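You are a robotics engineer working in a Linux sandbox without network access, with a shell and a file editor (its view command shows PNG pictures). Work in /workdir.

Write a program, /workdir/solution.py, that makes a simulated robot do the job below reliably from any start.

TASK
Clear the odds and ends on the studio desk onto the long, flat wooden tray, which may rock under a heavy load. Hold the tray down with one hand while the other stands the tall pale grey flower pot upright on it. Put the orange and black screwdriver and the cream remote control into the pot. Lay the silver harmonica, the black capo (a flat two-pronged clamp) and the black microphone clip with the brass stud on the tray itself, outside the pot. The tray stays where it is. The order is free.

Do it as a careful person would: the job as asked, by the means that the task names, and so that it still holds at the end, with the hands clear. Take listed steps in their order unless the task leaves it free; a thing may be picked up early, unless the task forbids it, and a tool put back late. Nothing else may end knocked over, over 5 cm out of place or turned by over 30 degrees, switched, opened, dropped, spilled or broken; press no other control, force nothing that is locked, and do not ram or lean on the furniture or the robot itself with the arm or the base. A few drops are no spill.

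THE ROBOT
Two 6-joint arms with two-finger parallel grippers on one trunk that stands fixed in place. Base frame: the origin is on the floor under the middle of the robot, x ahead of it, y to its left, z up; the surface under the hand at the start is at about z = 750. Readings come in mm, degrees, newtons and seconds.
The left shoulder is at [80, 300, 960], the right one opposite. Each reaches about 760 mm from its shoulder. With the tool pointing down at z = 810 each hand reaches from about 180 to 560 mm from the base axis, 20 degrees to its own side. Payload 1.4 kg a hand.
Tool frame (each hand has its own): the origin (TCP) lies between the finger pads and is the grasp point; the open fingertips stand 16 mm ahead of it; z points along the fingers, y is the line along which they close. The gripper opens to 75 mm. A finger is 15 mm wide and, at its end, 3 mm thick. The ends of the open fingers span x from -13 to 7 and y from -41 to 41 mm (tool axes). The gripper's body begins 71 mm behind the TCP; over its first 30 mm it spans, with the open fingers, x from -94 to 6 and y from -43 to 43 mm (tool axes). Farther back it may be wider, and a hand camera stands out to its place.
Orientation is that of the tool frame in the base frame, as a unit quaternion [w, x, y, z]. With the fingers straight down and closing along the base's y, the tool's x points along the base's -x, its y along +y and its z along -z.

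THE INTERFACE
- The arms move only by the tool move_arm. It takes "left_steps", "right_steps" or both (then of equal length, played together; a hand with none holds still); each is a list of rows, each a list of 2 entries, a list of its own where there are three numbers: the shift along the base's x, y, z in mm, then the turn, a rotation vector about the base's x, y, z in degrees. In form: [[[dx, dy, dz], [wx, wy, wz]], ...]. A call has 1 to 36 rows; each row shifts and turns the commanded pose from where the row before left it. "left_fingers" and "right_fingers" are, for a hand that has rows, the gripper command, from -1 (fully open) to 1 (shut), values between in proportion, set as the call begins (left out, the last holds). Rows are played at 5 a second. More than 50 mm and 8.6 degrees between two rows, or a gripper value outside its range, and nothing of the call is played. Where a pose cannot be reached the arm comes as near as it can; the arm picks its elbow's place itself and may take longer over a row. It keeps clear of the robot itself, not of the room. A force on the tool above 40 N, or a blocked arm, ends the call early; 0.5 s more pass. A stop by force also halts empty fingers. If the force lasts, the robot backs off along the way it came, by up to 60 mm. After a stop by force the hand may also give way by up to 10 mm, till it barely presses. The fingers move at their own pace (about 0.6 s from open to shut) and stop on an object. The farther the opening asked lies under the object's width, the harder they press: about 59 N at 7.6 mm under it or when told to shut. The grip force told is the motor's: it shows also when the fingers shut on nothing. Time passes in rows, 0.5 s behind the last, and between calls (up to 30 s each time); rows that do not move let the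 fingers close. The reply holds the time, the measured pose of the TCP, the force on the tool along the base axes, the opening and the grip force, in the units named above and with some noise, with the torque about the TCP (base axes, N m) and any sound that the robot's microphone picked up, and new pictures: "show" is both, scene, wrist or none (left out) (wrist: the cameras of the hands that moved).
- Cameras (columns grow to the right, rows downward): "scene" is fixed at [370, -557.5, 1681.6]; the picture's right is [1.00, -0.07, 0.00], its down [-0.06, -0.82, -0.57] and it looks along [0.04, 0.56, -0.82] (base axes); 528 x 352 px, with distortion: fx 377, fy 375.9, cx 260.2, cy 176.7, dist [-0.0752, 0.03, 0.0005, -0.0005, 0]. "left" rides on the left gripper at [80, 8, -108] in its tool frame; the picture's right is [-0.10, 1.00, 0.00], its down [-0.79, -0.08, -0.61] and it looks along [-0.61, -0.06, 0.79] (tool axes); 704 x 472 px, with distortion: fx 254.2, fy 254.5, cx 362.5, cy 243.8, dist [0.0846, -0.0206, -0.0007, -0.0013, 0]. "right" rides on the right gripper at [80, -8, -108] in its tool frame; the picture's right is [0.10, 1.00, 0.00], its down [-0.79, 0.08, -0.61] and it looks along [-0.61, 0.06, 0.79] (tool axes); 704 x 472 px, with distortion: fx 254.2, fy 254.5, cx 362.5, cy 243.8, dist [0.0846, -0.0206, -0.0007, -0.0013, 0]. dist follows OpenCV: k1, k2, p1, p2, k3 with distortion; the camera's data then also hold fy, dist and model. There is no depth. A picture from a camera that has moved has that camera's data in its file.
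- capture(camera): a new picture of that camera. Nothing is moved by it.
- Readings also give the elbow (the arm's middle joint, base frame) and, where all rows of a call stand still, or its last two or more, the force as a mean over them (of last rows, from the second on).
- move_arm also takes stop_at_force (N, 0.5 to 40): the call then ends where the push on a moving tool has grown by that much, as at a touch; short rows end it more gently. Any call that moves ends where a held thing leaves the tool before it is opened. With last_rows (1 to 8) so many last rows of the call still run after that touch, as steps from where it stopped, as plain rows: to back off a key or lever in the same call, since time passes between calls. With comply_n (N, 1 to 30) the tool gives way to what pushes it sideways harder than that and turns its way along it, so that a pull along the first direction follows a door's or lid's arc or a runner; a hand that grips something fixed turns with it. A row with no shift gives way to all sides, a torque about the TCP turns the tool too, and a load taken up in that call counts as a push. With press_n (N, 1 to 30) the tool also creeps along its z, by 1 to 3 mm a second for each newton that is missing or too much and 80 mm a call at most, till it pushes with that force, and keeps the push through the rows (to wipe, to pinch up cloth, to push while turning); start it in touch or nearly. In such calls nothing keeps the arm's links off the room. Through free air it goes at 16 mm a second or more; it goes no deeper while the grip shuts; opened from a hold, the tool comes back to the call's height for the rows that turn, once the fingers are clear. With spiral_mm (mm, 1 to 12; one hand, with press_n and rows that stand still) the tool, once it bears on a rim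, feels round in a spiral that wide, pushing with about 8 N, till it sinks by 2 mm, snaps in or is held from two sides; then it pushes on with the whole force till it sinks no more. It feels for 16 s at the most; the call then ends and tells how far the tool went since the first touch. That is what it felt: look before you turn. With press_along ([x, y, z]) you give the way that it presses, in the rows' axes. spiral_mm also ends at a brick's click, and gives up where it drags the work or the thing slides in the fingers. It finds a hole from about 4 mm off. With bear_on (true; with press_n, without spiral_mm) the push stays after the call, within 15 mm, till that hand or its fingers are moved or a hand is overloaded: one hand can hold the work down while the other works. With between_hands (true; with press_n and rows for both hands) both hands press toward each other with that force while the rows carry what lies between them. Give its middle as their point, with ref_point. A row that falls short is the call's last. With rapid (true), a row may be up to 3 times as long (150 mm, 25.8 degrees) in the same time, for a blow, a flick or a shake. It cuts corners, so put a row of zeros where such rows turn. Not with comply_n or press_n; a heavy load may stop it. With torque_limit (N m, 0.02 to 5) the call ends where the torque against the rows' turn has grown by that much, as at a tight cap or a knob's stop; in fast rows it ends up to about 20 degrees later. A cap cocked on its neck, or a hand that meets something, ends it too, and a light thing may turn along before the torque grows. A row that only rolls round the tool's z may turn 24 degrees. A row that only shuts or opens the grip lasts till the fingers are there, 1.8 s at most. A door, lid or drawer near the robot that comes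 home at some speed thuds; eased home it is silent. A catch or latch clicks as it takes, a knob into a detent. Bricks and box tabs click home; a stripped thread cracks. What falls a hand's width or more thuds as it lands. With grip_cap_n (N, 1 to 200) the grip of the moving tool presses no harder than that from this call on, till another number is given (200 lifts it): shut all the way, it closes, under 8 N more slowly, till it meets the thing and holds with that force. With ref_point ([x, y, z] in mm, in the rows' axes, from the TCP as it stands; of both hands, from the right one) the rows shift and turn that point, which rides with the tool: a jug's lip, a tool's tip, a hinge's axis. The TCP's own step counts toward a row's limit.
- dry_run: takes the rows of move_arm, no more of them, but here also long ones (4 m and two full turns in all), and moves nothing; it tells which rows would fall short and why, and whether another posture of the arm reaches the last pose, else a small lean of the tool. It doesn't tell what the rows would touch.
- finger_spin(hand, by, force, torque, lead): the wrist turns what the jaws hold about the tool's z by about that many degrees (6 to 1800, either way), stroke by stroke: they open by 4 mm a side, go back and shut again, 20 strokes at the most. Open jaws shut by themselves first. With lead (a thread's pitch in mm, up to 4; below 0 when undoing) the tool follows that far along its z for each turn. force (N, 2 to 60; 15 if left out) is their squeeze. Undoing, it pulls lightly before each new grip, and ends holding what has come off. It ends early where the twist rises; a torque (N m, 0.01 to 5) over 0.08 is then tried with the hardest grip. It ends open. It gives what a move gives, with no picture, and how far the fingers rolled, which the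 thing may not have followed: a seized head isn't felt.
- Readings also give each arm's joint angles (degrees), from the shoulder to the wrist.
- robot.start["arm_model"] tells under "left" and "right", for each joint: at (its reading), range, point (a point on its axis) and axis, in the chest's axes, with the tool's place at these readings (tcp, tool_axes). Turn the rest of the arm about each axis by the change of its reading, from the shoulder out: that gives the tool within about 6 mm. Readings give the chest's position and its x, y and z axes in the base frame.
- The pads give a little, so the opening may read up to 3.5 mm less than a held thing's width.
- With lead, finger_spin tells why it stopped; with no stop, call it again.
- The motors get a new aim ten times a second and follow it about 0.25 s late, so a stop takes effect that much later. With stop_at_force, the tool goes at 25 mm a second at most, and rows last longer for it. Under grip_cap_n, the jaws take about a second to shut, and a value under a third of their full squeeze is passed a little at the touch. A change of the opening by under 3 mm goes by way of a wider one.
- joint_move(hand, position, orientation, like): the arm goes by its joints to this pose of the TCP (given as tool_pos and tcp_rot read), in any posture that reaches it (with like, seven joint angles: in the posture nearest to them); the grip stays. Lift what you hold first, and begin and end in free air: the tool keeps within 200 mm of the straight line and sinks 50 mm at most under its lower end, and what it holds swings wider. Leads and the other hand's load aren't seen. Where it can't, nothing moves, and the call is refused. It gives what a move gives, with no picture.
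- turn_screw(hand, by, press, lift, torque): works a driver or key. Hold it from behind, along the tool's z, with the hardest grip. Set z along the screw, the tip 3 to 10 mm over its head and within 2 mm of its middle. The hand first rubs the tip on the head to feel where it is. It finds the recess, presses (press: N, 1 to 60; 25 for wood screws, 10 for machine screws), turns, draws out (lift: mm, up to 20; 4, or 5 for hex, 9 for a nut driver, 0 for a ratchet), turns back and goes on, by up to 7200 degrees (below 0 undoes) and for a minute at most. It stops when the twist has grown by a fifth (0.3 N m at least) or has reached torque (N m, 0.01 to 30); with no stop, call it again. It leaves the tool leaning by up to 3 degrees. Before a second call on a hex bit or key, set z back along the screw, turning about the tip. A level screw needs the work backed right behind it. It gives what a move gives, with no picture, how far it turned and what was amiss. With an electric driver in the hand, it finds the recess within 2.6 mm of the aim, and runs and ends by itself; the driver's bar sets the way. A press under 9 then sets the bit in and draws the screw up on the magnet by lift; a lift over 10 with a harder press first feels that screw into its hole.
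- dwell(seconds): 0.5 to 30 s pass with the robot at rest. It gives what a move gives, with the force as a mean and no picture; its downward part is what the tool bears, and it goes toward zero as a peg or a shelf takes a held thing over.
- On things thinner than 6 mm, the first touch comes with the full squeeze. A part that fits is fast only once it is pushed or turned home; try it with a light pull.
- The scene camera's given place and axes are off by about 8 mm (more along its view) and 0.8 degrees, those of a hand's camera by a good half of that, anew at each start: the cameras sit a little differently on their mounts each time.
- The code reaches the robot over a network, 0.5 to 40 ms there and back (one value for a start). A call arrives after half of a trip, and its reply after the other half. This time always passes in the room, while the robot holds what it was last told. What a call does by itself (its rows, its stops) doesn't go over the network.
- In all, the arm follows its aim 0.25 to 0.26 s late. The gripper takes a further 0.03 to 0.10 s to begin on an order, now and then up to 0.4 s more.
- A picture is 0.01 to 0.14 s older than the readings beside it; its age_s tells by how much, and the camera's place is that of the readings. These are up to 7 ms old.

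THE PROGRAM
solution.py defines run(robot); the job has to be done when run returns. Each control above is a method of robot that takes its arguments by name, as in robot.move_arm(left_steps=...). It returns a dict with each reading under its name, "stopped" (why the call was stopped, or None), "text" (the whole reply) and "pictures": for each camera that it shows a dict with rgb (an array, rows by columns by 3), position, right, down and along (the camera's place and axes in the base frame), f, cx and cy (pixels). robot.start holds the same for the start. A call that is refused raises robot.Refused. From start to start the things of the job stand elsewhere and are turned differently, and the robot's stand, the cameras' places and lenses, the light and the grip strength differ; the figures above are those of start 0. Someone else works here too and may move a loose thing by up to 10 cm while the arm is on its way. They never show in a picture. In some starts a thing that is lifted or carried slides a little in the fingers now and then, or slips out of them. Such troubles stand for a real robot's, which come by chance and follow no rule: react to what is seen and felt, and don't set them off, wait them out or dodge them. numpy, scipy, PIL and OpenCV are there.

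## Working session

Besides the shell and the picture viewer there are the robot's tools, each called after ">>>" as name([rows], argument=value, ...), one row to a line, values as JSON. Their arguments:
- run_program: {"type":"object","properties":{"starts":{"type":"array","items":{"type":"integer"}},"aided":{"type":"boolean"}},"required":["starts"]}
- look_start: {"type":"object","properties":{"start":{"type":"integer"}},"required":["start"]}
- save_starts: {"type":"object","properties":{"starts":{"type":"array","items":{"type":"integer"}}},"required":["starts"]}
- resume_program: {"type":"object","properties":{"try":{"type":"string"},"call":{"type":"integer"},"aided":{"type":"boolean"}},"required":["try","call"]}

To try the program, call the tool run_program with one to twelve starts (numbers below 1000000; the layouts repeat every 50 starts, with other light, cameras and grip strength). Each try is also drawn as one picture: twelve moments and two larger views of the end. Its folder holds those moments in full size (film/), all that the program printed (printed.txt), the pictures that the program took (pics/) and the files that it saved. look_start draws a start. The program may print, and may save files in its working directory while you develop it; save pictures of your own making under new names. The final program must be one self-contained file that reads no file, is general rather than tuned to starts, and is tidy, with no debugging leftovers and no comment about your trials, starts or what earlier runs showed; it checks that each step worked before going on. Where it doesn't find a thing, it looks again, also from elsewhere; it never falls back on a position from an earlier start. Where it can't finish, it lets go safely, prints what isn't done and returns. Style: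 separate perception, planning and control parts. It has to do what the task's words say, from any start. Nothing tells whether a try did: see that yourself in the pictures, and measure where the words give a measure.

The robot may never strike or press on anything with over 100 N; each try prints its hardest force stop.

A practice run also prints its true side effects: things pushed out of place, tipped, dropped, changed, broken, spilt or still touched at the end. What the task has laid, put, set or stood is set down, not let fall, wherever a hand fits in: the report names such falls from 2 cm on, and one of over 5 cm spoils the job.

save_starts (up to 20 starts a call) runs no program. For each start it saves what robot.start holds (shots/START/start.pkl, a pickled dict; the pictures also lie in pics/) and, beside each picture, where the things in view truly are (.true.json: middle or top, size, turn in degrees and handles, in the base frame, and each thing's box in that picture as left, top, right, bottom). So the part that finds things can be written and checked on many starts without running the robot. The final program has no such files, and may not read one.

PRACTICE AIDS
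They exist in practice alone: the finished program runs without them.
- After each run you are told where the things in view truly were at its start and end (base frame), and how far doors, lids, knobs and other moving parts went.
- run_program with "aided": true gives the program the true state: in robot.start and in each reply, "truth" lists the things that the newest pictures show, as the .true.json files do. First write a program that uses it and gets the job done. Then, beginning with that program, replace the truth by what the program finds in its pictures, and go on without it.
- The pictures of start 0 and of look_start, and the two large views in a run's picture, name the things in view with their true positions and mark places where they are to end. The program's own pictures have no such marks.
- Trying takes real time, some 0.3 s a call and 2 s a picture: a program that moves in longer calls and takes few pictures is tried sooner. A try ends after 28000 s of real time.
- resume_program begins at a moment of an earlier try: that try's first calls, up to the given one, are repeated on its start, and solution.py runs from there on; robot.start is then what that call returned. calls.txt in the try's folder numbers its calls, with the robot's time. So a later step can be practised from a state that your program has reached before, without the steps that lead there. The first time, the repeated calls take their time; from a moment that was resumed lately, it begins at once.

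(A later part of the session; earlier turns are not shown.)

```bash
cd /workdir; ls runs | grep 027; ls runs/027_start131 runs/027_start131/pics runs/027_start131/film; cat runs/027_start131/printed.txt
```

```text
027_start125
027_start126
027_start127
027_start129
027_start130
027_start131
027_start132
027_start133
027_start134
027_start135
027_start136
027_start137
runs/027_start131:
calls.txt
film
film.png
pics
printed.txt
solution.py

runs/027_start131/film:
00_0s.png
01_51s.png
02_70s.png
03_103s.png
04_139s.png
05_176s.png
06_216s.png
07_277s.png
08_348s.png
09_436s.png
10_512s.png
11_640s.png

runs/027_start131/pics:
000_left.json
000_left.png
000_right.json
000_right.png
000_scene.json
000_scene.png
001_left.json
001_left.png
002_left.json
002_left.png
003_left.json
003_left.png
005_right.json
005_right.png
006_right.json
006_right.png
007_right.json
007_right.png
011_left.json
011_left.png
028_left.json
028_left.png
029_left.json
029_left.png
046_left.json
046_left.png
048_left.json
048_left.png
064_left.json
064_left.png
071_right.json
071_right.png
089_right.json
089_right.png
090_right.json
090_right.png
105_right.json
105_right.png
109_left.json
109_left.png
130_right.json
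130_right.png
131_right.json
131_right.png
132_right.json
132_right.png
133_right.json
133_right.png
134_right.json
134_right.png
136_right.json
136_right.png
137_right.json
137_right.png
139_left.json
139_left.png
142_right.json
142_right.png
144_left.json
144_left.png
147_right.json
147_right.png
149_left.json
149_left.png
152_right.json
152_right.png
154_left.json
154_left.png
155_left.json
155_left.png
157_left.json
157_left.png
159_right.json
159_right.png
160_right.json
160_right.png
161_right.json
161_right.png
163_right.json
163_right.png
164_right.json
164_right.png
166_left.json
166_left.png
168_right.json
168_right.png
171_left.json
171_left.png
173_right.json
173_right.png
176_left.json
176_left.png
178_right.json
178_right.png
180_left.json
180_left.png
182_left.json
182_left.png
183_left.json
183_left.png
185_right.json
185_right.png
186_right.json
186_right.png
187_right.json
187_right.png
189_right.json
189_right.png
190_right.json
190_right.png
192_left.json
192_left.png
194_right.json
194_right.png
197_left.json
197_left.png
199_right.json
199_right.png
201_left.json
201_left.png
203_right.json
203_right.png
206_left.json
206_left.png
207_left.json
207_left.png
208_left.json
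208_left.png
209_left.json
209_left.png
Setback: the screwdriver is nowhere to be seen
Setback: the screwdriver is nowhere to be seen
Setback: the screwdriver is nowhere to be seen
Not done: screwdriver
```

View /workdir/runs/027_start131/film.png

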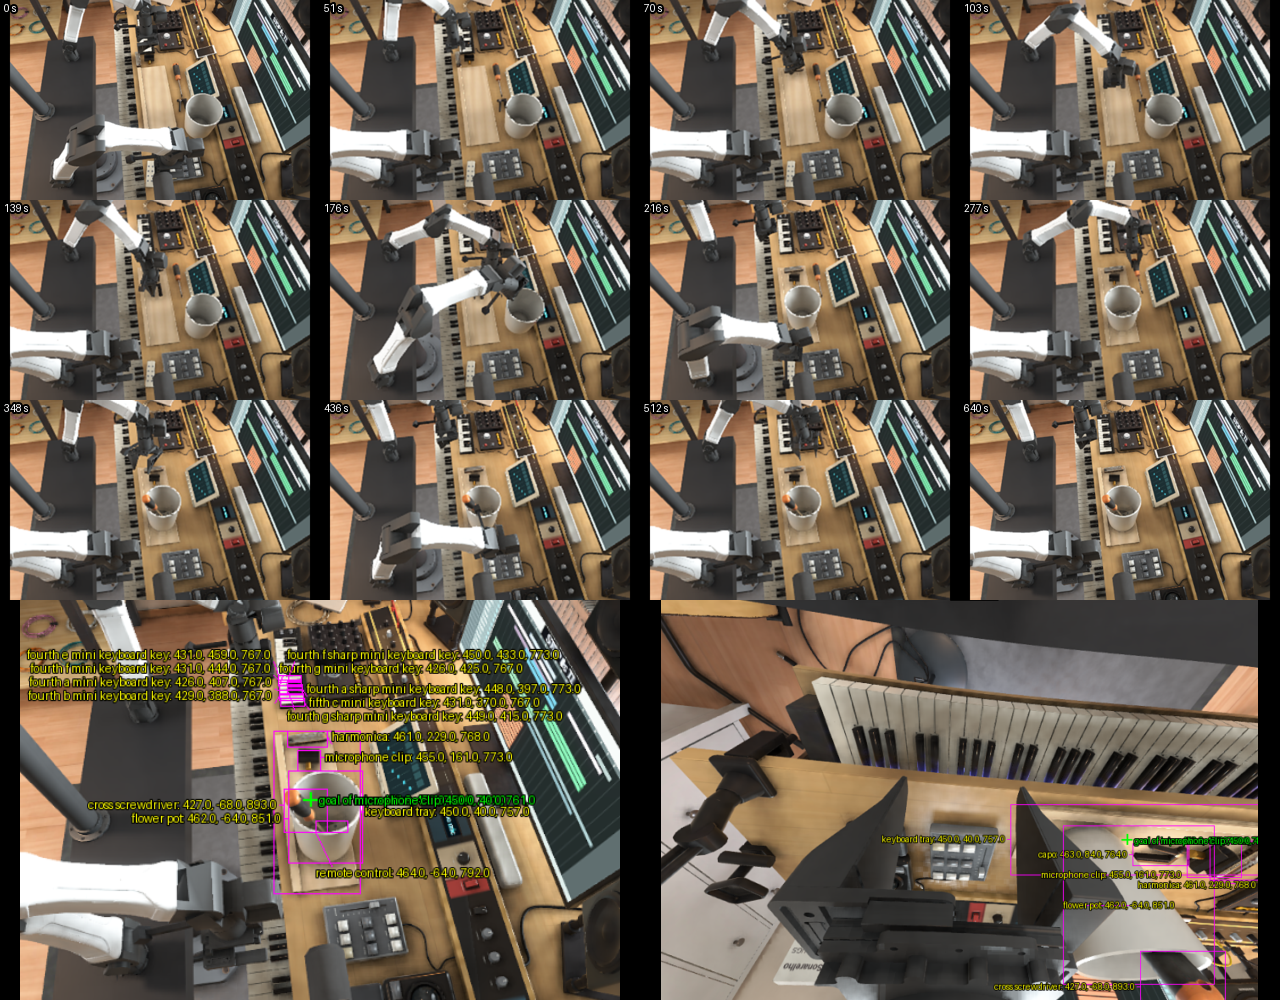

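View /workdir/runs/027_start129/film.png

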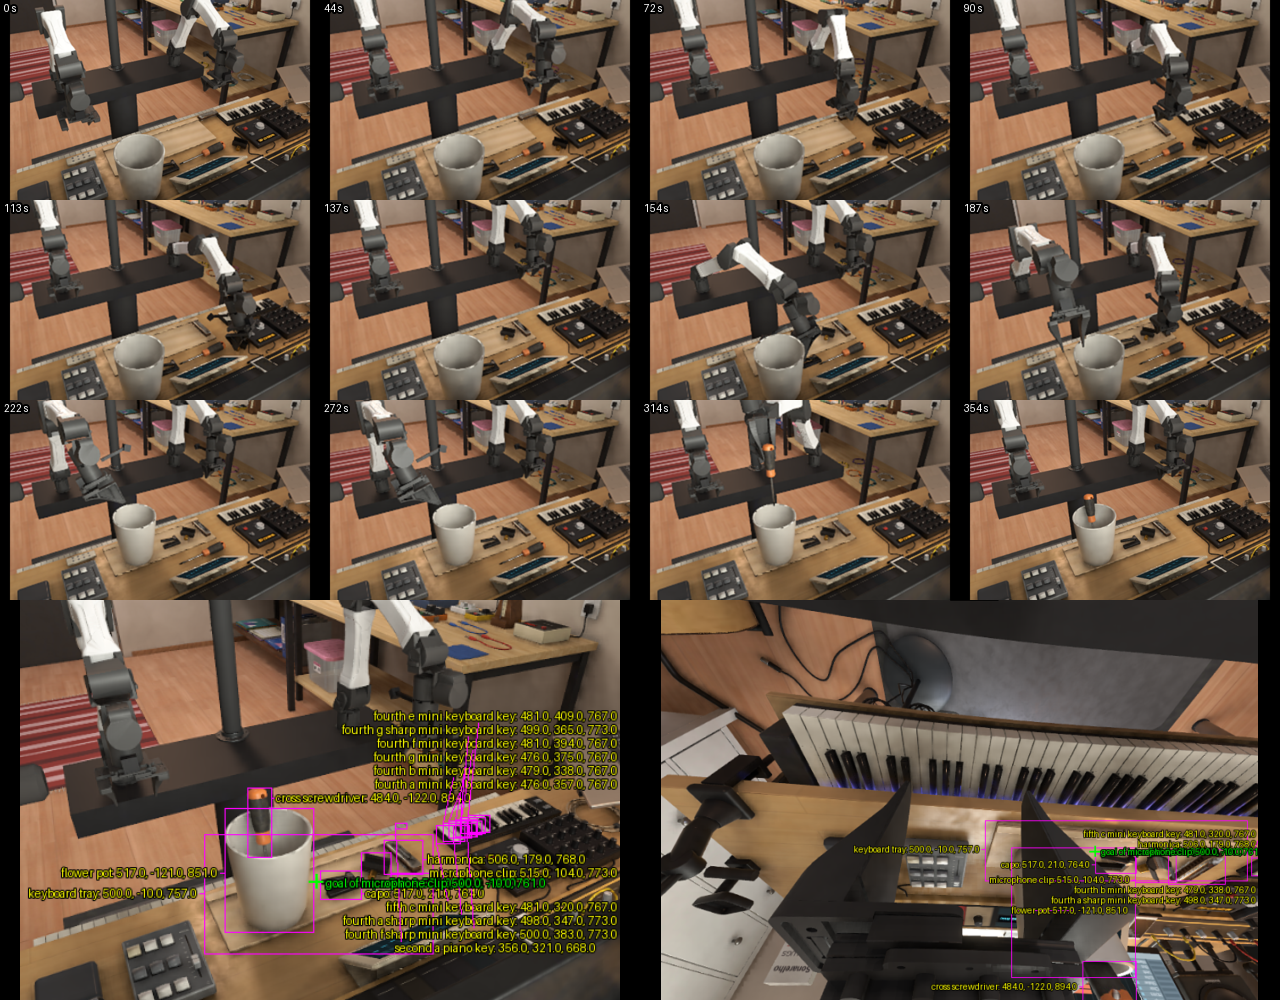

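```bash
cd /workdir; cat parts/e_plan.py
```

```text
# =============================================================================
# Planning: grasps, places to set things down, and free ways between them
# =============================================================================

OPEN = 75.0
HOVER, LIFT = 60.0, 45.0
PARKED = {"left": pose([310, 330, 900], tool_axes(0, 5)), "right": pose([235, -300, 920], tool_axes(0, 5))}

# Sections of a finger: their place along the tool's z, the x of their back, their thickness, the clearance they need.
FINGER = np.array([(-58, -94, 25, 7), (-38, -67, 19, 5), (-18, -40, 13, 4),
                   (0, -18, 7.5, 3.5), (8, -12, 5, 3), (16, -7, 3, 3)])


def hand_points(width, levels=FINGER[:, 0]):
    """Points on the fingers and the gripper's body in tool axes, and the clearance that each of them needs."""
    points, margins = [], []
    for z, back, thick, margin in zip(*[np.interp(levels, FINGER[:, 0], column) for column in FINGER.T]):
        across = np.array([-1, 1])[:, None] * (width / 2 + np.array([0, thick]))
        points.append(box_corners(np.linspace(back, 7, 2 + int(7 - back) // 30), across.ravel(), [z]))
        margins += [margin] * len(points[-1])
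    points.append(np.vstack([box_corners((-94, -60, -25, 8), (-17, 17), [-62]),
                             box_corners((-94, -43, 8), (-50, 50), (-80, -101))]))
    return np.vstack(points), np.array(margins + [8] * len(points[-1]), float)


def outer_points(thing):
    """Points spread over a thing's outside, in its own axes."""
    if thing.name == "pot":
        return np.vstack([(POT_FOOT + (POT_RADIUS - POT_FOOT) * f) * CIRCLE[::2] + f * POT_HEIGHT * UP
                          for f in (0, 0.2, 0.6, 1)])
    points = []
    for _, corners in thing.parts:
        low, high = corners.min(0), corners.max(0)
        points.append(box_corners(*[np.linspace(a, b, 2 + int(b - a) // 28) for a, b in zip(low, high)]))
    points = np.vstack(points)
    return points[np.unique(np.round(points / 9), axis=0, return_index=True)[1]]


class Obstacles:
    """Distances to all that one arm has to keep clear of."""

    TOPS = DESK + np.array([8, 14.5, 21, 35, 50, 80, 112, 250, 700], np.float32)

    def __init__(self, desk, side, other_pose=None, without=()):
        self.desk, self.side = desk, side
        self.pot = None if "pot" in without else desk.things.get("pot")
        heights = desk.heights(without)
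        layers = [cv2.distanceTransform((heights < below + 0.6).astype(np.uint8), cv2.DIST_L2, 5)
                  for below in [DESK, *self.TOPS[:-1]]]
        self.layers = np.minimum(np.stack(layers, -1), 1000) * CELL
        other = PARKED[OTHER[side]] if other_pose is None else other_pose
        centres, radii = arm_spheres(OTHER[side], inverse_kinematics(OTHER[side], other))
        chosen, gripper = [1, 2, 4, 5, 7, 10, 15], apply(other, [[-5, 0, -10], [-40, 0, -65]])
        self.centres = np.vstack([centres[chosen], gripper, BOOM_MICROPHONE[0] + desk.anchor()])
        self.radii = np.r_[radii[chosen] + 15, 50, 85, [BOOM_MICROPHONE[1]] * len(BOOM_MICROPHONE[0])]

    def distance(self, points, ground=DESK, open_pot=False):
        """The surface of height ground, and all below it, is left out."""
        points, first = points.astype(np.float32), int(ground > DESK)
        i, j = plan_cell(points)
        above = np.maximum(points[..., 2:] - self.TOPS[first:], 0)
        distance = np.sqrt((self.layers[i, j, first:] ** 2 + above ** 2).min(-1))
        centres = self.centres.astype(np.float32)
        squares = (points ** 2).sum(-1, keepdims=True) - 2 * points @ centres.T + (centres ** 2).sum(-1)
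        distance = np.minimum(distance, (np.sqrt(np.maximum(squares, 0)) - self.radii.astype(np.float32)).min(-1))
        if self.pot is not None:
            height = points[..., 2] - self.pot.ground
            radius = np.interp(height, [0, POT_HEIGHT], [POT_FOOT, POT_RADIUS])
            outside = np.linalg.norm(points[..., :2] - self.pot.place[:2], axis=-1) - radius
            beside = np.maximum(outside, -outside - POT_WALL) if open_pot else outside
            distance = np.minimum(distance, np.hypot(np.maximum(beside, 0), np.maximum(height - POT_HEIGHT, 0)))
        return distance

    def apart(self, points):
        """The level distance to all that stands higher than the tray's lip."""
        return self.layers[(*plan_cell(points), 2)]

    def gaps(self, T, width, load=None, ground=DESK, open_pot=False):
        """For tool poses: the gap at each point of the hand, the arm and the load, its height, and the gap it needs."""
        hand, margins = hand_points(width)
        if load is not None:
            hand, margins = np.vstack([hand, load]), np.r_[margins, 4 + 0.04 * np.linalg.norm(load, axis=1)]
        centres, radii = arm_spheres(self.side, inverse_kinematics(self.side, T))
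        points, radii = np.concatenate([apply(T, hand), centres], -2), np.r_[np.zeros(len(hand)), radii]
        margins = np.r_[margins, [12] * 9, [8] * 7]
        return self.distance(points, ground, open_pot) - radii, points[..., 2] - radii - ground, margins

    def room(self, T, width, load=None, ground=DESK, open_pot=False):
        """The least gap as a multiple of the gap needed; fingers and load may touch the ground, and need less."""
        gaps, heights, margins = self.gaps(T, width, load, ground, open_pot)
        count = len(hand_points(width)[0])
        bulky = np.r_[np.nonzero(margins[:count] >= 5)[0], np.arange(-16, 0)]
        room = (np.minimum(gaps, 1.5 * heights)[..., bulky] / margins[bulky]).min(-1)
        return np.minimum((gaps / margins).min(-1), 3 * room - 2)

    def headroom(self, T):
        """The least gap between the arm and the other arm or the microphone."""
        centres, radii = arm_spheres(self.side, inverse_kinematics(self.side, T))
        distances = np.linalg.norm(centres[..., None, :] - self.centres, axis=-1)
        return (distances - self.radii - radii[:, None]).min((-1, -2))

    def reach(self, T):
        """How far the joints stay from their limits, in degrees."""
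        margin = joint_margin(inverse_kinematics(self.side, T))
        near = margin > -12
        if near.any():
            margin[near] = joint_margin(self.desk.calibration.joints(self.side, T[near]))
        return margin


def pulled_taut(corners, passable):
    """A way whose corners are drawn towards the straight line as far as it stays passable."""
    for share, k in itertools.product((0.5, 0.5, 0.25), range(1, len(corners) - 1)):
        before, corner, after = corners[k - 1:k + 2]
        chord = np.linspace(before, after, 11)
        corner = corner + share * (chord[np.argmin(np.linalg.norm(chord - corner, axis=1))] - corner)
        if passable(before, corner) and passable(corner, after):
            corners[k] = corner
    return corners


def route(obstacles, start, goal, width, load=None, urgent=False):
    """Tool poses from start to goal between which the joints can go straight, or None; a load is kept low."""
    side, random = obstacles.side, np.random.default_rng(1)
    ends = inverse_kinematics(side, np.stack([start, goal]))

    def slack(T):
        gaps, heights, margins = obstacles.gaps(T, width, load)
        return np.minimum(gaps, heights) - margins

    end_slack = slack(forward_kinematics(side, ends)) - 3

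    def clear(T, spare):
        away = [np.linalg.norm(T[:, :3, 3] - end[:3, 3], axis=1)[:, None] for end in (start, goal)]
        return (slack(T) >= np.minimum(np.minimum(*[s + 0.06 * d for s, d in zip(end_slack, away)]), spare)).all(-1)

    def passable(a, b, spare):
        return clear(forward_kinematics(side, np.linspace(a, b, 3 + int(abs(b - a).max() / 1.6))), spare).all()

    if passable(*ends, 14):
        return np.stack([start, goal])
    for spread, spare in ((0.5, 14), (1.0, 14), (1.3, 14), (0.25, 8), (0.8, 5))[:5 if urgent else 3]:
        along, size = np.clip(random.uniform(-0.4, 1.4, (900, 1)), 0, 1), spread * random.uniform(0.3, 1, (900, 1))
        nodes = ends[0] + along * (ends[1] - ends[0])
        moved = nudged(forward_kinematics(side, nodes), size * random.normal(size=(900, 6)) * [90, 90, 70, 16, 16, 24])
        nodes = np.where(random.random((900, 1)) < 0.6, inverse_kinematics(side, moved),
                         nodes + size * random.normal(size=(900, 6)) * 28)
        nodes = nodes[joint_margin(nodes) > 5]
        nodes = np.vstack([ends, nodes[clear(forward_kinematics(side, nodes), spare)][:130]])
        places = forward_kinematics(side, nodes)[:, :3, 3]
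        too_high = np.maximum(places[:, 2] - places[:2, 2].max(), 0) * (load is not None)
        lengths, turns = (np.linalg.norm(points[:, None] - points, axis=-1) for points in (places, nodes))
        costs = lengths + 2 * turns + 20 + 2 * too_high
        tested = set()
        for _ in range(350):
            before, way = dijkstra(costs, indices=0, return_predecessors=True)[1], [1]
            while way[-1] > 0:
                way.append(before[way[-1]])
            if way[-1] < 0:
                break
            for a, b in zip(way, way[1:]):
                if (a, b) not in tested and not passable(nodes[a], nodes[b], spare):
                    costs[a, b] = costs[b, a] = 0
                    break
                tested.add((a, b))
            else:
                corners = pulled_taut(nodes[way[::-1]], lambda a, b: passable(a, b, spare))
                return np.concatenate([start[None], forward_kinematics(side, corners[1:-1]), goal[None]])
    return None


# Ways to grip each thing, in its own axes: the place (x, y), the direction across which the fingers close, the
# width there, the widest opening to come with, the height that the fingertips have to get under, and the grip's merit.
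GRIPS = {
    "screwdriver": [(x, 0, 0, 32, 58, 18, worth) for x, worth in ((-76, 1.3), (-60, 1.2), (-46, 1.0), (-24, 0.0))],
    "remote": [(x, 0, 0, 34, 60, 11, 1 + abs(x) / 80) for x in (-42, -28, -12, 12, 28, 42)],
    "harmonica": [(x, 0, 0, 28, 58, 18, 1 - abs(x) / 80) for x in (-30, -15, 0, 15, 30)],
    "capo": [(4, 2, 90, 43, 66, 8, 0.9), (18, -12, 90, 16, 34, 9, 0.5), (18, -22, 90, 16, 36, 9, 0.4),
             (-15, -12, 79, 9, 30, 8, 0.4), (-17, -21, 79, 9, 32, 8, 0.3)],
    "clip": [(0, -8, 0, 52, OPEN, 20, 0.9), (0, -8, 90, 55, OPEN, 12, 0.6)],
}
NARROWER, TIGHT = 0.6, 0.4  # the factor between the plays of the openings tried, and the least room for a grasp
POT_GRIP_DEPTH, POT_SWING = 20.0, 11.0
# Limits for a thing that is let go in the pot, which the hand can't enter: its slant, and its end's way to the floor.
MAX_SLANT, MAX_FALL = {"remote": 38.0, "screwdriver": 26.0}, 115.0


class Grasp:
    """The tool's pose at a thing, and the thing's pose in the tool's axes once the fingers have shut."""

    def __init__(self, side, thing, T, skew, width, opening, score):
        self.side, self.thing, self.pose, self.skew = side, thing, T, skew
        self.width, self.opening, self.score = width, opening, score
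        squared = pose(T[:3, 3], turn(2, -skew) @ T[:3, :3])
        self.in_hand = np.linalg.inv(squared) @ thing.pose
        self.load = apply(self.in_hand, outer_points(thing))

    def room(self, obstacles):
        return obstacles.room(self.pose, self.opening, None, self.thing.ground, True)

    def released_at(self, T, ground):
        """The thing as it lies once the fingers have opened at this pose."""
        T = T @ self.in_hand
        return self.thing.at([T[0, 3], T[1, 3], np.degrees(np.arctan2(T[1, 0], T[0, 0]))], ground)

    def following(self, thing):
        """The same grasp of the thing as it has now been seen, or None if that is too different."""
        change = twist_between(self.thing.pose, thing.pose)
        if thing.parts is not self.thing.parts or np.linalg.norm(change) > 25:
            return None
        T = thing.pose @ np.linalg.inv(self.thing.pose) @ self.pose
        return Grasp(self.side, thing, T, self.skew, self.width, self.opening, self.score)


def unlikeness(in_hand, other):
    """How differently a thing lies in the hand; 1 is about 7 degrees or 20 mm."""
    return abs(in_hand - other)[..., :3, :].max(-2) @ [8, 4, 0, 0.05]


def options(*choices):
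    return [a.ravel() for a in np.meshgrid(*choices, indexing="ij")]


def merit(obstacles, T, width, above, load=None, ground=DESK, open_pot=False, least=1.0):
    """Scores poses, to be reached from the given height, by room and reach; -inf where they won't do."""
    score = np.full(len(T), -np.inf)
    reach = obstacles.reach(T)
    able = np.nonzero(reach > 1)[0]
    reach[able] = np.minimum(reach[able], 1 + obstacles.reach(shifted(T[able], above * UP)))
    able = np.nonzero(reach > 1)[0]
    room = obstacles.room(T[able], width, load, ground, open_pot)
    if above:
        fits = room >= least
        raised = shifted(T[able[fits]], above * UP)
        room[fits] = np.minimum(room[fits], 1.3 * obstacles.room(raised, width, load, ground, open_pot))
    score[able] = np.where(room >= least, 2 - 2 / np.clip(room, least, 4) + np.minimum(reach[able], 8) / 12, -np.inf)
    return score


def in_picture(camera, points):
    """The share of the points that a hand's camera has in its picture, above the fingers."""
    right, down, depth = np.moveaxis(apply(np.linalg.inv(camera), points), -1, 0)
    return ((abs(right) < 1.2 * depth) & (down > -0.85 * depth) & (down < 0.12 * depth)).mean(-1)


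def grip_poses(thing, x, y, yaw, lean, tilt, height, opening):
    """Tool poses with the pads round a point of the thing and the lower fingertip on the ground."""
    R = tool_axes(yaw, lean, tilt)
    T = pose(apply(thing.pose, [[x, y, 0]]) - R @ [1.0, 0, 16] + 0.6 * height * tool_axes(yaw, lean) @ [0.5, 0, 1], R)
    T[:, 2, 3] = thing.ground - (R[:, 2] @ hand_points(opening)[0].T).min(1)
    return T


def grasps(obstacles, thing, tried):
    """All ways to grasp a flat-lying thing with one hand, best first; those like one tried before rank lower."""
    desk, mirror, found = obstacles.desk, -1 if thing.parts is SHAPES["capo"][1] else 1, []
    skews = [-24, -12, 0, 12, 24] if thing.name == "capo" else [-10, 0, 10]
    choices = options(skews, [0, 180], np.arange(-30, 43, 6), np.arange(-28, 29, 4))
    boxy, outline = thing.name in ("remote", "harmonica"), apply(thing.pose, outer_points(thing))
    for grip, narrowing in itertools.product(GRIPS[thing.name], NARROWER ** np.arange(3)):
        x, y, direction, width, widest, height, worth = grip
        if thing.parts is SHAPES["clip"][1]:
            y, width = y / 3, min(width, 55 if direction else 42)
        opening, (skew, flip, lean, tilt) = width + narrowing * (widest - width), choices
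        across, along = np.radians(tilt), np.radians(skew)
        bite = height - (width / 2 + 3 + (width / 2) * boxy) * abs(np.sin(across))
        play = opening * np.cos(across) - width / np.cos(along) - 12 * abs(np.tan(along))
        skew, flip, lean, tilt, bite, play = np.array([*choices, bite, play])[:, (bite > 3) & (play > 6)]
        yaw = thing.place[2] + mirror * direction + skew + flip
        T = grip_poses(thing, x, mirror * y, yaw, lean, tilt, height, opening)
        score = merit(obstacles, T, opening, HOVER, ground=thing.ground, least=TIGHT)
        score += worth - 4 / np.minimum(bite, 12) - 9 / play - abs(skew) / 40 - abs(tilt) / 40 - (lean / 60) ** 2
        tips = apply(T, hand_points(opening, [8, 16])[0])  # one that hangs over an edge has to stay above it
        borne = on_tray(desk.tray, tips, 4) if thing.ground > DESK else tips[..., 0] > desk.front + 5
        able = np.isfinite(score) & (borne | (tips[..., 2] > thing.ground + 2.4)).all(1)
        T, score, skew = T[able], score[able], skew[able]
        score -= 2 * ramp(-np.minimum(*[obstacles.headroom(shifted(T, up * UP)) for up in (HOVER, 140)]), -45, 10)
        camera = shifted(T, HOVER * UP) @ desk.calibration.mounts[obstacles.side]
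        score -= 2 * ramp(-in_picture(camera, outline), -0.6, -0.2)
        if thing.name in INTO_POT:  # it goes in deepest with its long end ahead of the fingers, on the camera's side
            score += -np.sign(x) * thing.pose[:3, 0] @ T[:, :3, :3] @ [0.2, 0, 0.8]
        score -= sum(0.5 * bell(unlikeness(np.linalg.inv(T) @ thing.pose, grasp.in_hand), 3) for grasp in tried)
        found += [(*entry, width, opening) for entry in zip(score, T, skew)]
    found.sort(key=lambda entry: -entry[0])
    return (Grasp(obstacles.side, thing, *entry[1:], entry[0]) for entry in found)


def pot_grasps(obstacles, pot):
    """Ways to pinch the pot's rim, best first."""
    yaw, edge, lean = options(np.arange(-70, 71, 5), [-1, 1], np.arange(24, 55, 6))
    middle = apply(pot.pose, [[0, 0, POT_HEIGHT - POT_GRIP_DEPTH]])
    T = pose(middle + (POT_RADIUS - 4) * edge[:, None] * turn(2, yaw)[..., 1], tool_axes(yaw, lean))
    sideways = abs(inverse_kinematics(obstacles.side, T)[:, 4] - 90)
    score = merit(obstacles, T, 52, HOVER, open_pot=True) - abs(lean - 42) / 30 - sideways / 40
    return (Grasp(obstacles.side, pot, T[k], 0, 9, 52, score[k]) for k in np.argsort(-score) if np.isfinite(score[k]))


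def flat_middle(desk):
    """The frame in the middle of the tray's flat part, with y to the robot's left."""
    return flat_pose(desk.tray, BOARD) @ pose([-desk.calibration.lip_side * LIP_WIDTH / 2, 0, 0])


def set_downs(obstacles, grasp, spots, turns):
    """Tool poses that stand the held thing on the tray at these spots, turned so, and their scores."""
    places = np.c_[apply(flat_middle(obstacles.desk), spots)[:, :2], grasp.thing.place[2] + turns]
    T = flat_pose(places, BOARD) @ np.linalg.inv(grasp.in_hand)
    load = grasp.load
    if grasp.thing.name == "pot":  # its foot only just fits beside the lip
        load = load[outer_points(grasp.thing)[:, 2] > LIP - BOARD]
    return T, merit(obstacles, T, min(grasp.opening, grasp.width + 22), LIFT, load, BOARD) - abs(turns) / 200


def lay_pose(obstacles, grasp, layout):
    """Where on the tray to lay a thing: well inside its edges, and as far from the pot as may be."""
    x, y, turns = options([-24, -12, 0, 12, 24], np.arange(-190, 191, 10), np.arange(-135, 136, 15))
    spots, axes = np.c_[x, y, 0 * x], turn(2, grasp.thing.place[2] + turns - obstacles.desk.tray[2])
    outline = apply(pose(spots, axes), outer_points(grasp.thing))
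    inside = (TRAY_HALF - [LIP_WIDTH / 2, 0] - abs(outline[..., :2])).min((1, 2))
    from_pot = abs(outline[..., 1] - layout.pot_spot).min(1) - POT_RADIUS
    gap = obstacles.apart(apply(flat_middle(obstacles.desk), outline)).min(1)
    able = (inside > 10) & (from_pot > 15) & (gap >= layout.gap)
    T, score = set_downs(obstacles, grasp, spots[able], turns[able])
    score += np.minimum(inside[able], 24) / 20 + from_pot[able] / 50
    return T[np.argmax(score)] if np.isfinite(score).any() else None


def pot_pose(obstacles, grasp, layout):
    """Where to stand the pot; hanging by its rim, it has its foot swung towards the hand."""
    turns = np.arange(-40, 41, 4)
    to_hand = (grasp.pose - grasp.thing.pose)[:3, 3] * [1, 1, 0]
    to_hand = turn(2, turns - obstacles.desk.tray[2]) @ to_hand / POT_RADIUS
    spot = [-4.0 * obstacles.desk.calibration.lip_side, layout.pot_spot, 0]
    T, score = set_downs(obstacles, grasp, spot - POT_SWING * to_hand, turns)
    score -= abs(inverse_kinematics(obstacles.side, T)[:, 4] - 90) / 40
    return T[np.argmax(score)] if np.isfinite(score).any() else None


def holding_pose(obstacles, layout):
    """Where the shut fingers press on the tray, far from the pot."""
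    x, y, yaw, lean = options([-40, -20, 0, 20, 40], SIGN[obstacles.side] * np.arange(20, 201, 10),
                              np.arange(-60, 61, 15), [-8, 0, 8, 16])
    R = tool_axes(yaw, lean)
    T = pose(apply(flat_middle(obstacles.desk), np.c_[x, y, 0 * x]) - R @ [5.0, 0, 16], R)
    score = merit(obstacles, T, 0, HOVER, ground=BOARD) + np.minimum(abs(y - layout.pot_spot), 280) / 100
    score = score - abs(x) / 80 - abs(lean) / 40 - abs(yaw) / 150
    return T[np.argmax(score)] if np.isfinite(score).any() else None


def depth_in_pot(grasp, T):
    """How far above the pot's foot each tool pose, lowered straight down, must stay for hand and load to be clear."""
    hand, margins = hand_points(grasp.width + 16, np.arange(-58, 17, 8.2))
    camera = box_corners((10, 35, 60, 85, 102), (-22, 0, 22), (-92, -112, -134))
    points = apply(T, np.vstack([hand, camera, grasp.load]))
    margins = np.r_[margins, [8] * (len(camera) + len(grasp.load))] + 2
    radius = np.linalg.norm(points[..., :2], axis=-1)
    below = np.interp(radius + margins + POT_WALL, [POT_FOOT, POT_RADIUS], [POT_FLOOR, POT_HEIGHT])
    return (np.where(radius - margins > POT_RADIUS, 0, below) + margins - points[..., 2]).max(-1)


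def insertion(obstacles, grasp):
    """Tool poses that lower the held thing into the pot, its long end first, and their score; or None."""
    pot, random, n = obstacles.pot, np.random.default_rng(2), 900
    corners = outer_points(grasp.thing)
    far_side = 1 if np.linalg.inv(grasp.in_hand)[0, 3] < 0 else -1
    end = np.array([corners[:, 0].max() * far_side, 0, corners[:, 2].mean()])
    tip, axis = apply(grasp.in_hand, [end])[0], grasp.in_hand[:3, 0] * np.sign(end[0])
    slant = MAX_SLANT[grasp.thing.name] * np.sqrt(random.random(n))
    hanging = Rotation.align_vectors([-UP], [axis])[0].as_matrix()
    R = from_rotvec(slant[:, None] * turn(2, random.uniform(0, 360, n))[..., 0]) @ hanging
    T = pose((random.normal(size=(n, 3)) * 16 - R @ tip / 2) * [1, 1, 0], R)
    T[:, 2, 3] = depth_in_pot(grasp, T)
    fall = apply(T, [tip])[:, 0, 2] - POT_FLOOR
    able = fall < MAX_FALL
    yaws = np.arange(0, 360, 15) + random.uniform(0, 15, (able.sum(), 1))
    T = (pose(pot.pose[:3, 3], turn(2, yaws)) @ T[able, None]).reshape(-1, 4, 4)
    cost = np.repeat((fall / 80 + slant / 100)[able], 24)
    reach = np.minimum(*[joint_margin(inverse_kinematics(obstacles.side, shifted(T, up * UP))) for up in (0, 50)])
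    likely = np.argsort(np.where(reach > 2, cost - np.minimum(reach, 10) / 12, np.inf))[:min(200, (reach > 2).sum())]
    T = T[likely]
    score = merit(obstacles, T, grasp.width + 16, 50, grasp.load, open_pot=True) - cost[likely]
    for k in np.argsort(-score)[:min(8, np.isfinite(score).sum())]:
        entries = np.r_[np.zeros((1, 3)), random.normal(size=(59, 3)) * 14]
        entries = from_rotvec(entries[np.argsort(np.linalg.norm(entries, axis=1))]) @ T[k, :3, :3]
        lowest = T[k] @ pose(tip)
        mouth = np.r_[(lowest[:2, 3] + pot.place[:2]) / 2, pot.ground + POT_HEIGHT + 32]
        for entry in entries[obstacles.reach(pose(mouth - entries @ tip, entries)) > 1][:5]:
            way = straight_line(pose(mouth, entry), lowest, 15) @ pose(-tip)
            within_reach = obstacles.reach(way).min() > 0
            if within_reach and obstacles.room(way, grasp.width + 16, grasp.load, open_pot=True).min() >= 1:
                return way, score[k]
    return None


ONTO_TRAY, INTO_POT = ("harmonica", "clip", "capo", "pot"), ("remote", "screwdriver")

# How the tray is filled: the pot's spot along it, from its middle, and the gap between the things laid; the best first.
Layout = namedtuple("Layout", "pot_spot gap")
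LAYOUTS = (Layout(-110, 14), Layout(-140, 14), Layout(-110, 8), Layout(-60, 8), Layout(-140, 0))


def delivery(obstacles, grasp, layout):
    """Tool poses from above the place where the held thing belongs down to it, and their score; or None."""
    if grasp.thing.name in INTO_POT:
        return insertion(obstacles, grasp)
    T = (pot_pose if grasp.thing.name == "pot" else lay_pose)(obstacles, grasp, layout)
    if T is None:
        return None
    laid = apply(np.linalg.inv(flat_middle(obstacles.desk)) @ T, grasp.load)
    length_used = np.ptp(laid[:, 1]) * (grasp.thing.name != "pot")
    return np.stack([shifted(T, LIFT * UP), T]), -max(length_used - 55, 0) / 60


def plan_transfer(desk, name, layout, tried=()):
    """The best grasp of a thing that also lets the hand bring it to its place, with the way down to that; or None."""
    thing, best, best_score = desk.things[name], None, -np.inf
    for side in SIGN:
        other_pose = holding_pose(Obstacles(desk, OTHER[side]), layout) if name == "pot" else PARKED[OTHER[side]]
        if other_pose is None:
            continue
        around, rest, weighed = Obstacles(desk, side, other_pose), Obstacles(desk, side, other_pose, [name]), []
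        for grasp in pot_grasps(around, thing) if name == "pot" else grasps(around, thing, tried):
            if len(weighed) > 40 or best_score > grasp.score + 0.6 * (name in INTO_POT):
                break
            if all(unlikeness(grasp.in_hand, other) > (2.0 if name in INTO_POT else 1.5) for other in weighed):
                weighed.append(grasp.in_hand)
                way, score = delivery(rest, grasp, layout) or (None, -np.inf)
                if grasp.score + score <= best_score:
                    continue
                if route(rest, shifted(grasp.pose, LIFT * UP), way[0], grasp.width, grasp.load) is not None:
                    best, best_score = (grasp, way), grasp.score + score
    return best


def sequence(desk, names, layout):
    """The longest order in which these things can be brought to the tray one after another."""
    best = []
    for name in names:
        plan = plan_transfer(desk, name, layout) if len(best) < len(names) else None
        if plan is not None:
            after = copy.copy(desk)
            after.things = {**desk.things, name: plan[0].released_at(plan[1][-1], BOARD)}
            best = max(best, [name] + sequence(after, [n for n in names if n != name], layout), key=len)
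    return best


def schedule(desk, names, laid, present):
    """An order and a layout for the things that go on the tray; at need one that is laid is moved to make room."""
    layouts = LAYOUTS if "pot" in names else [layout._replace(pot_spot=present.pot_spot) for layout in LAYOUTS]
    layouts = list(dict.fromkeys(layouts))
    best = [], present
    for moved, layout in [([], layout) for layout in layouts] + [([name], layouts[-1]) for name in laid]:
        order = sequence(desk, moved + names, layout)
        if len(order) == len(moved + names):
            return order, layout
        if not moved and len(order) > len(best[0]):
            best = order, layout
    return best


def look_pose(obstacles, start, point, radius, distance, steepness, attempt):
    """A pose near start from which the hand's camera looks steeply and freely at a level disc; or None."""
    side, random, n = obstacles.side, np.random.default_rng(attempt), 2500
    mount = obstacles.desk.calibration.mounts[side]
    R = tool_axes(random.uniform(-120, 120, n), random.uniform(-32, 55, n), random.uniform(-20, 20, n))
    rays = np.c_[random.uniform(-0.3, 0.3, n), random.uniform(-0.55, -0.2, n), np.ones(n)]
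    rays = (R @ mount[:3, :3] @ rays[..., None])[..., 0] / np.linalg.norm(rays, axis=1, keepdims=True)
    T = pose(point - distance * random.uniform(0.9, 1.25, (n, 1)) * rays - R @ mount[:3, 3], R)
    score = merit(obstacles, T, OPEN, 0) + 3 * in_picture(T @ mount, point + radius * CIRCLE)
    score = score - steepness * rays[:, 2] + attempt * random.random(n)
    score -= np.linalg.norm(inverse_kinematics(side, T) - inverse_kinematics(side, start), axis=1) / 120
    able = np.nonzero(np.isfinite(score) & (T[:, 2, 3] > max(DESK + 70, point[2] + 40)))[0]
    able = able[obstacles.room(T[able], OPEN) > 2.5]
    if obstacles.pot is not None and np.linalg.norm(point[:2] - obstacles.pot.place[:2]) > POT_RADIUS:
        able = able[obstacles.distance(point - np.arange(70, distance, 20)[:, None] * rays[able, None]).min(1) > 20]
    return T[able[np.argmax(score[able])]] if len(able) else None
```

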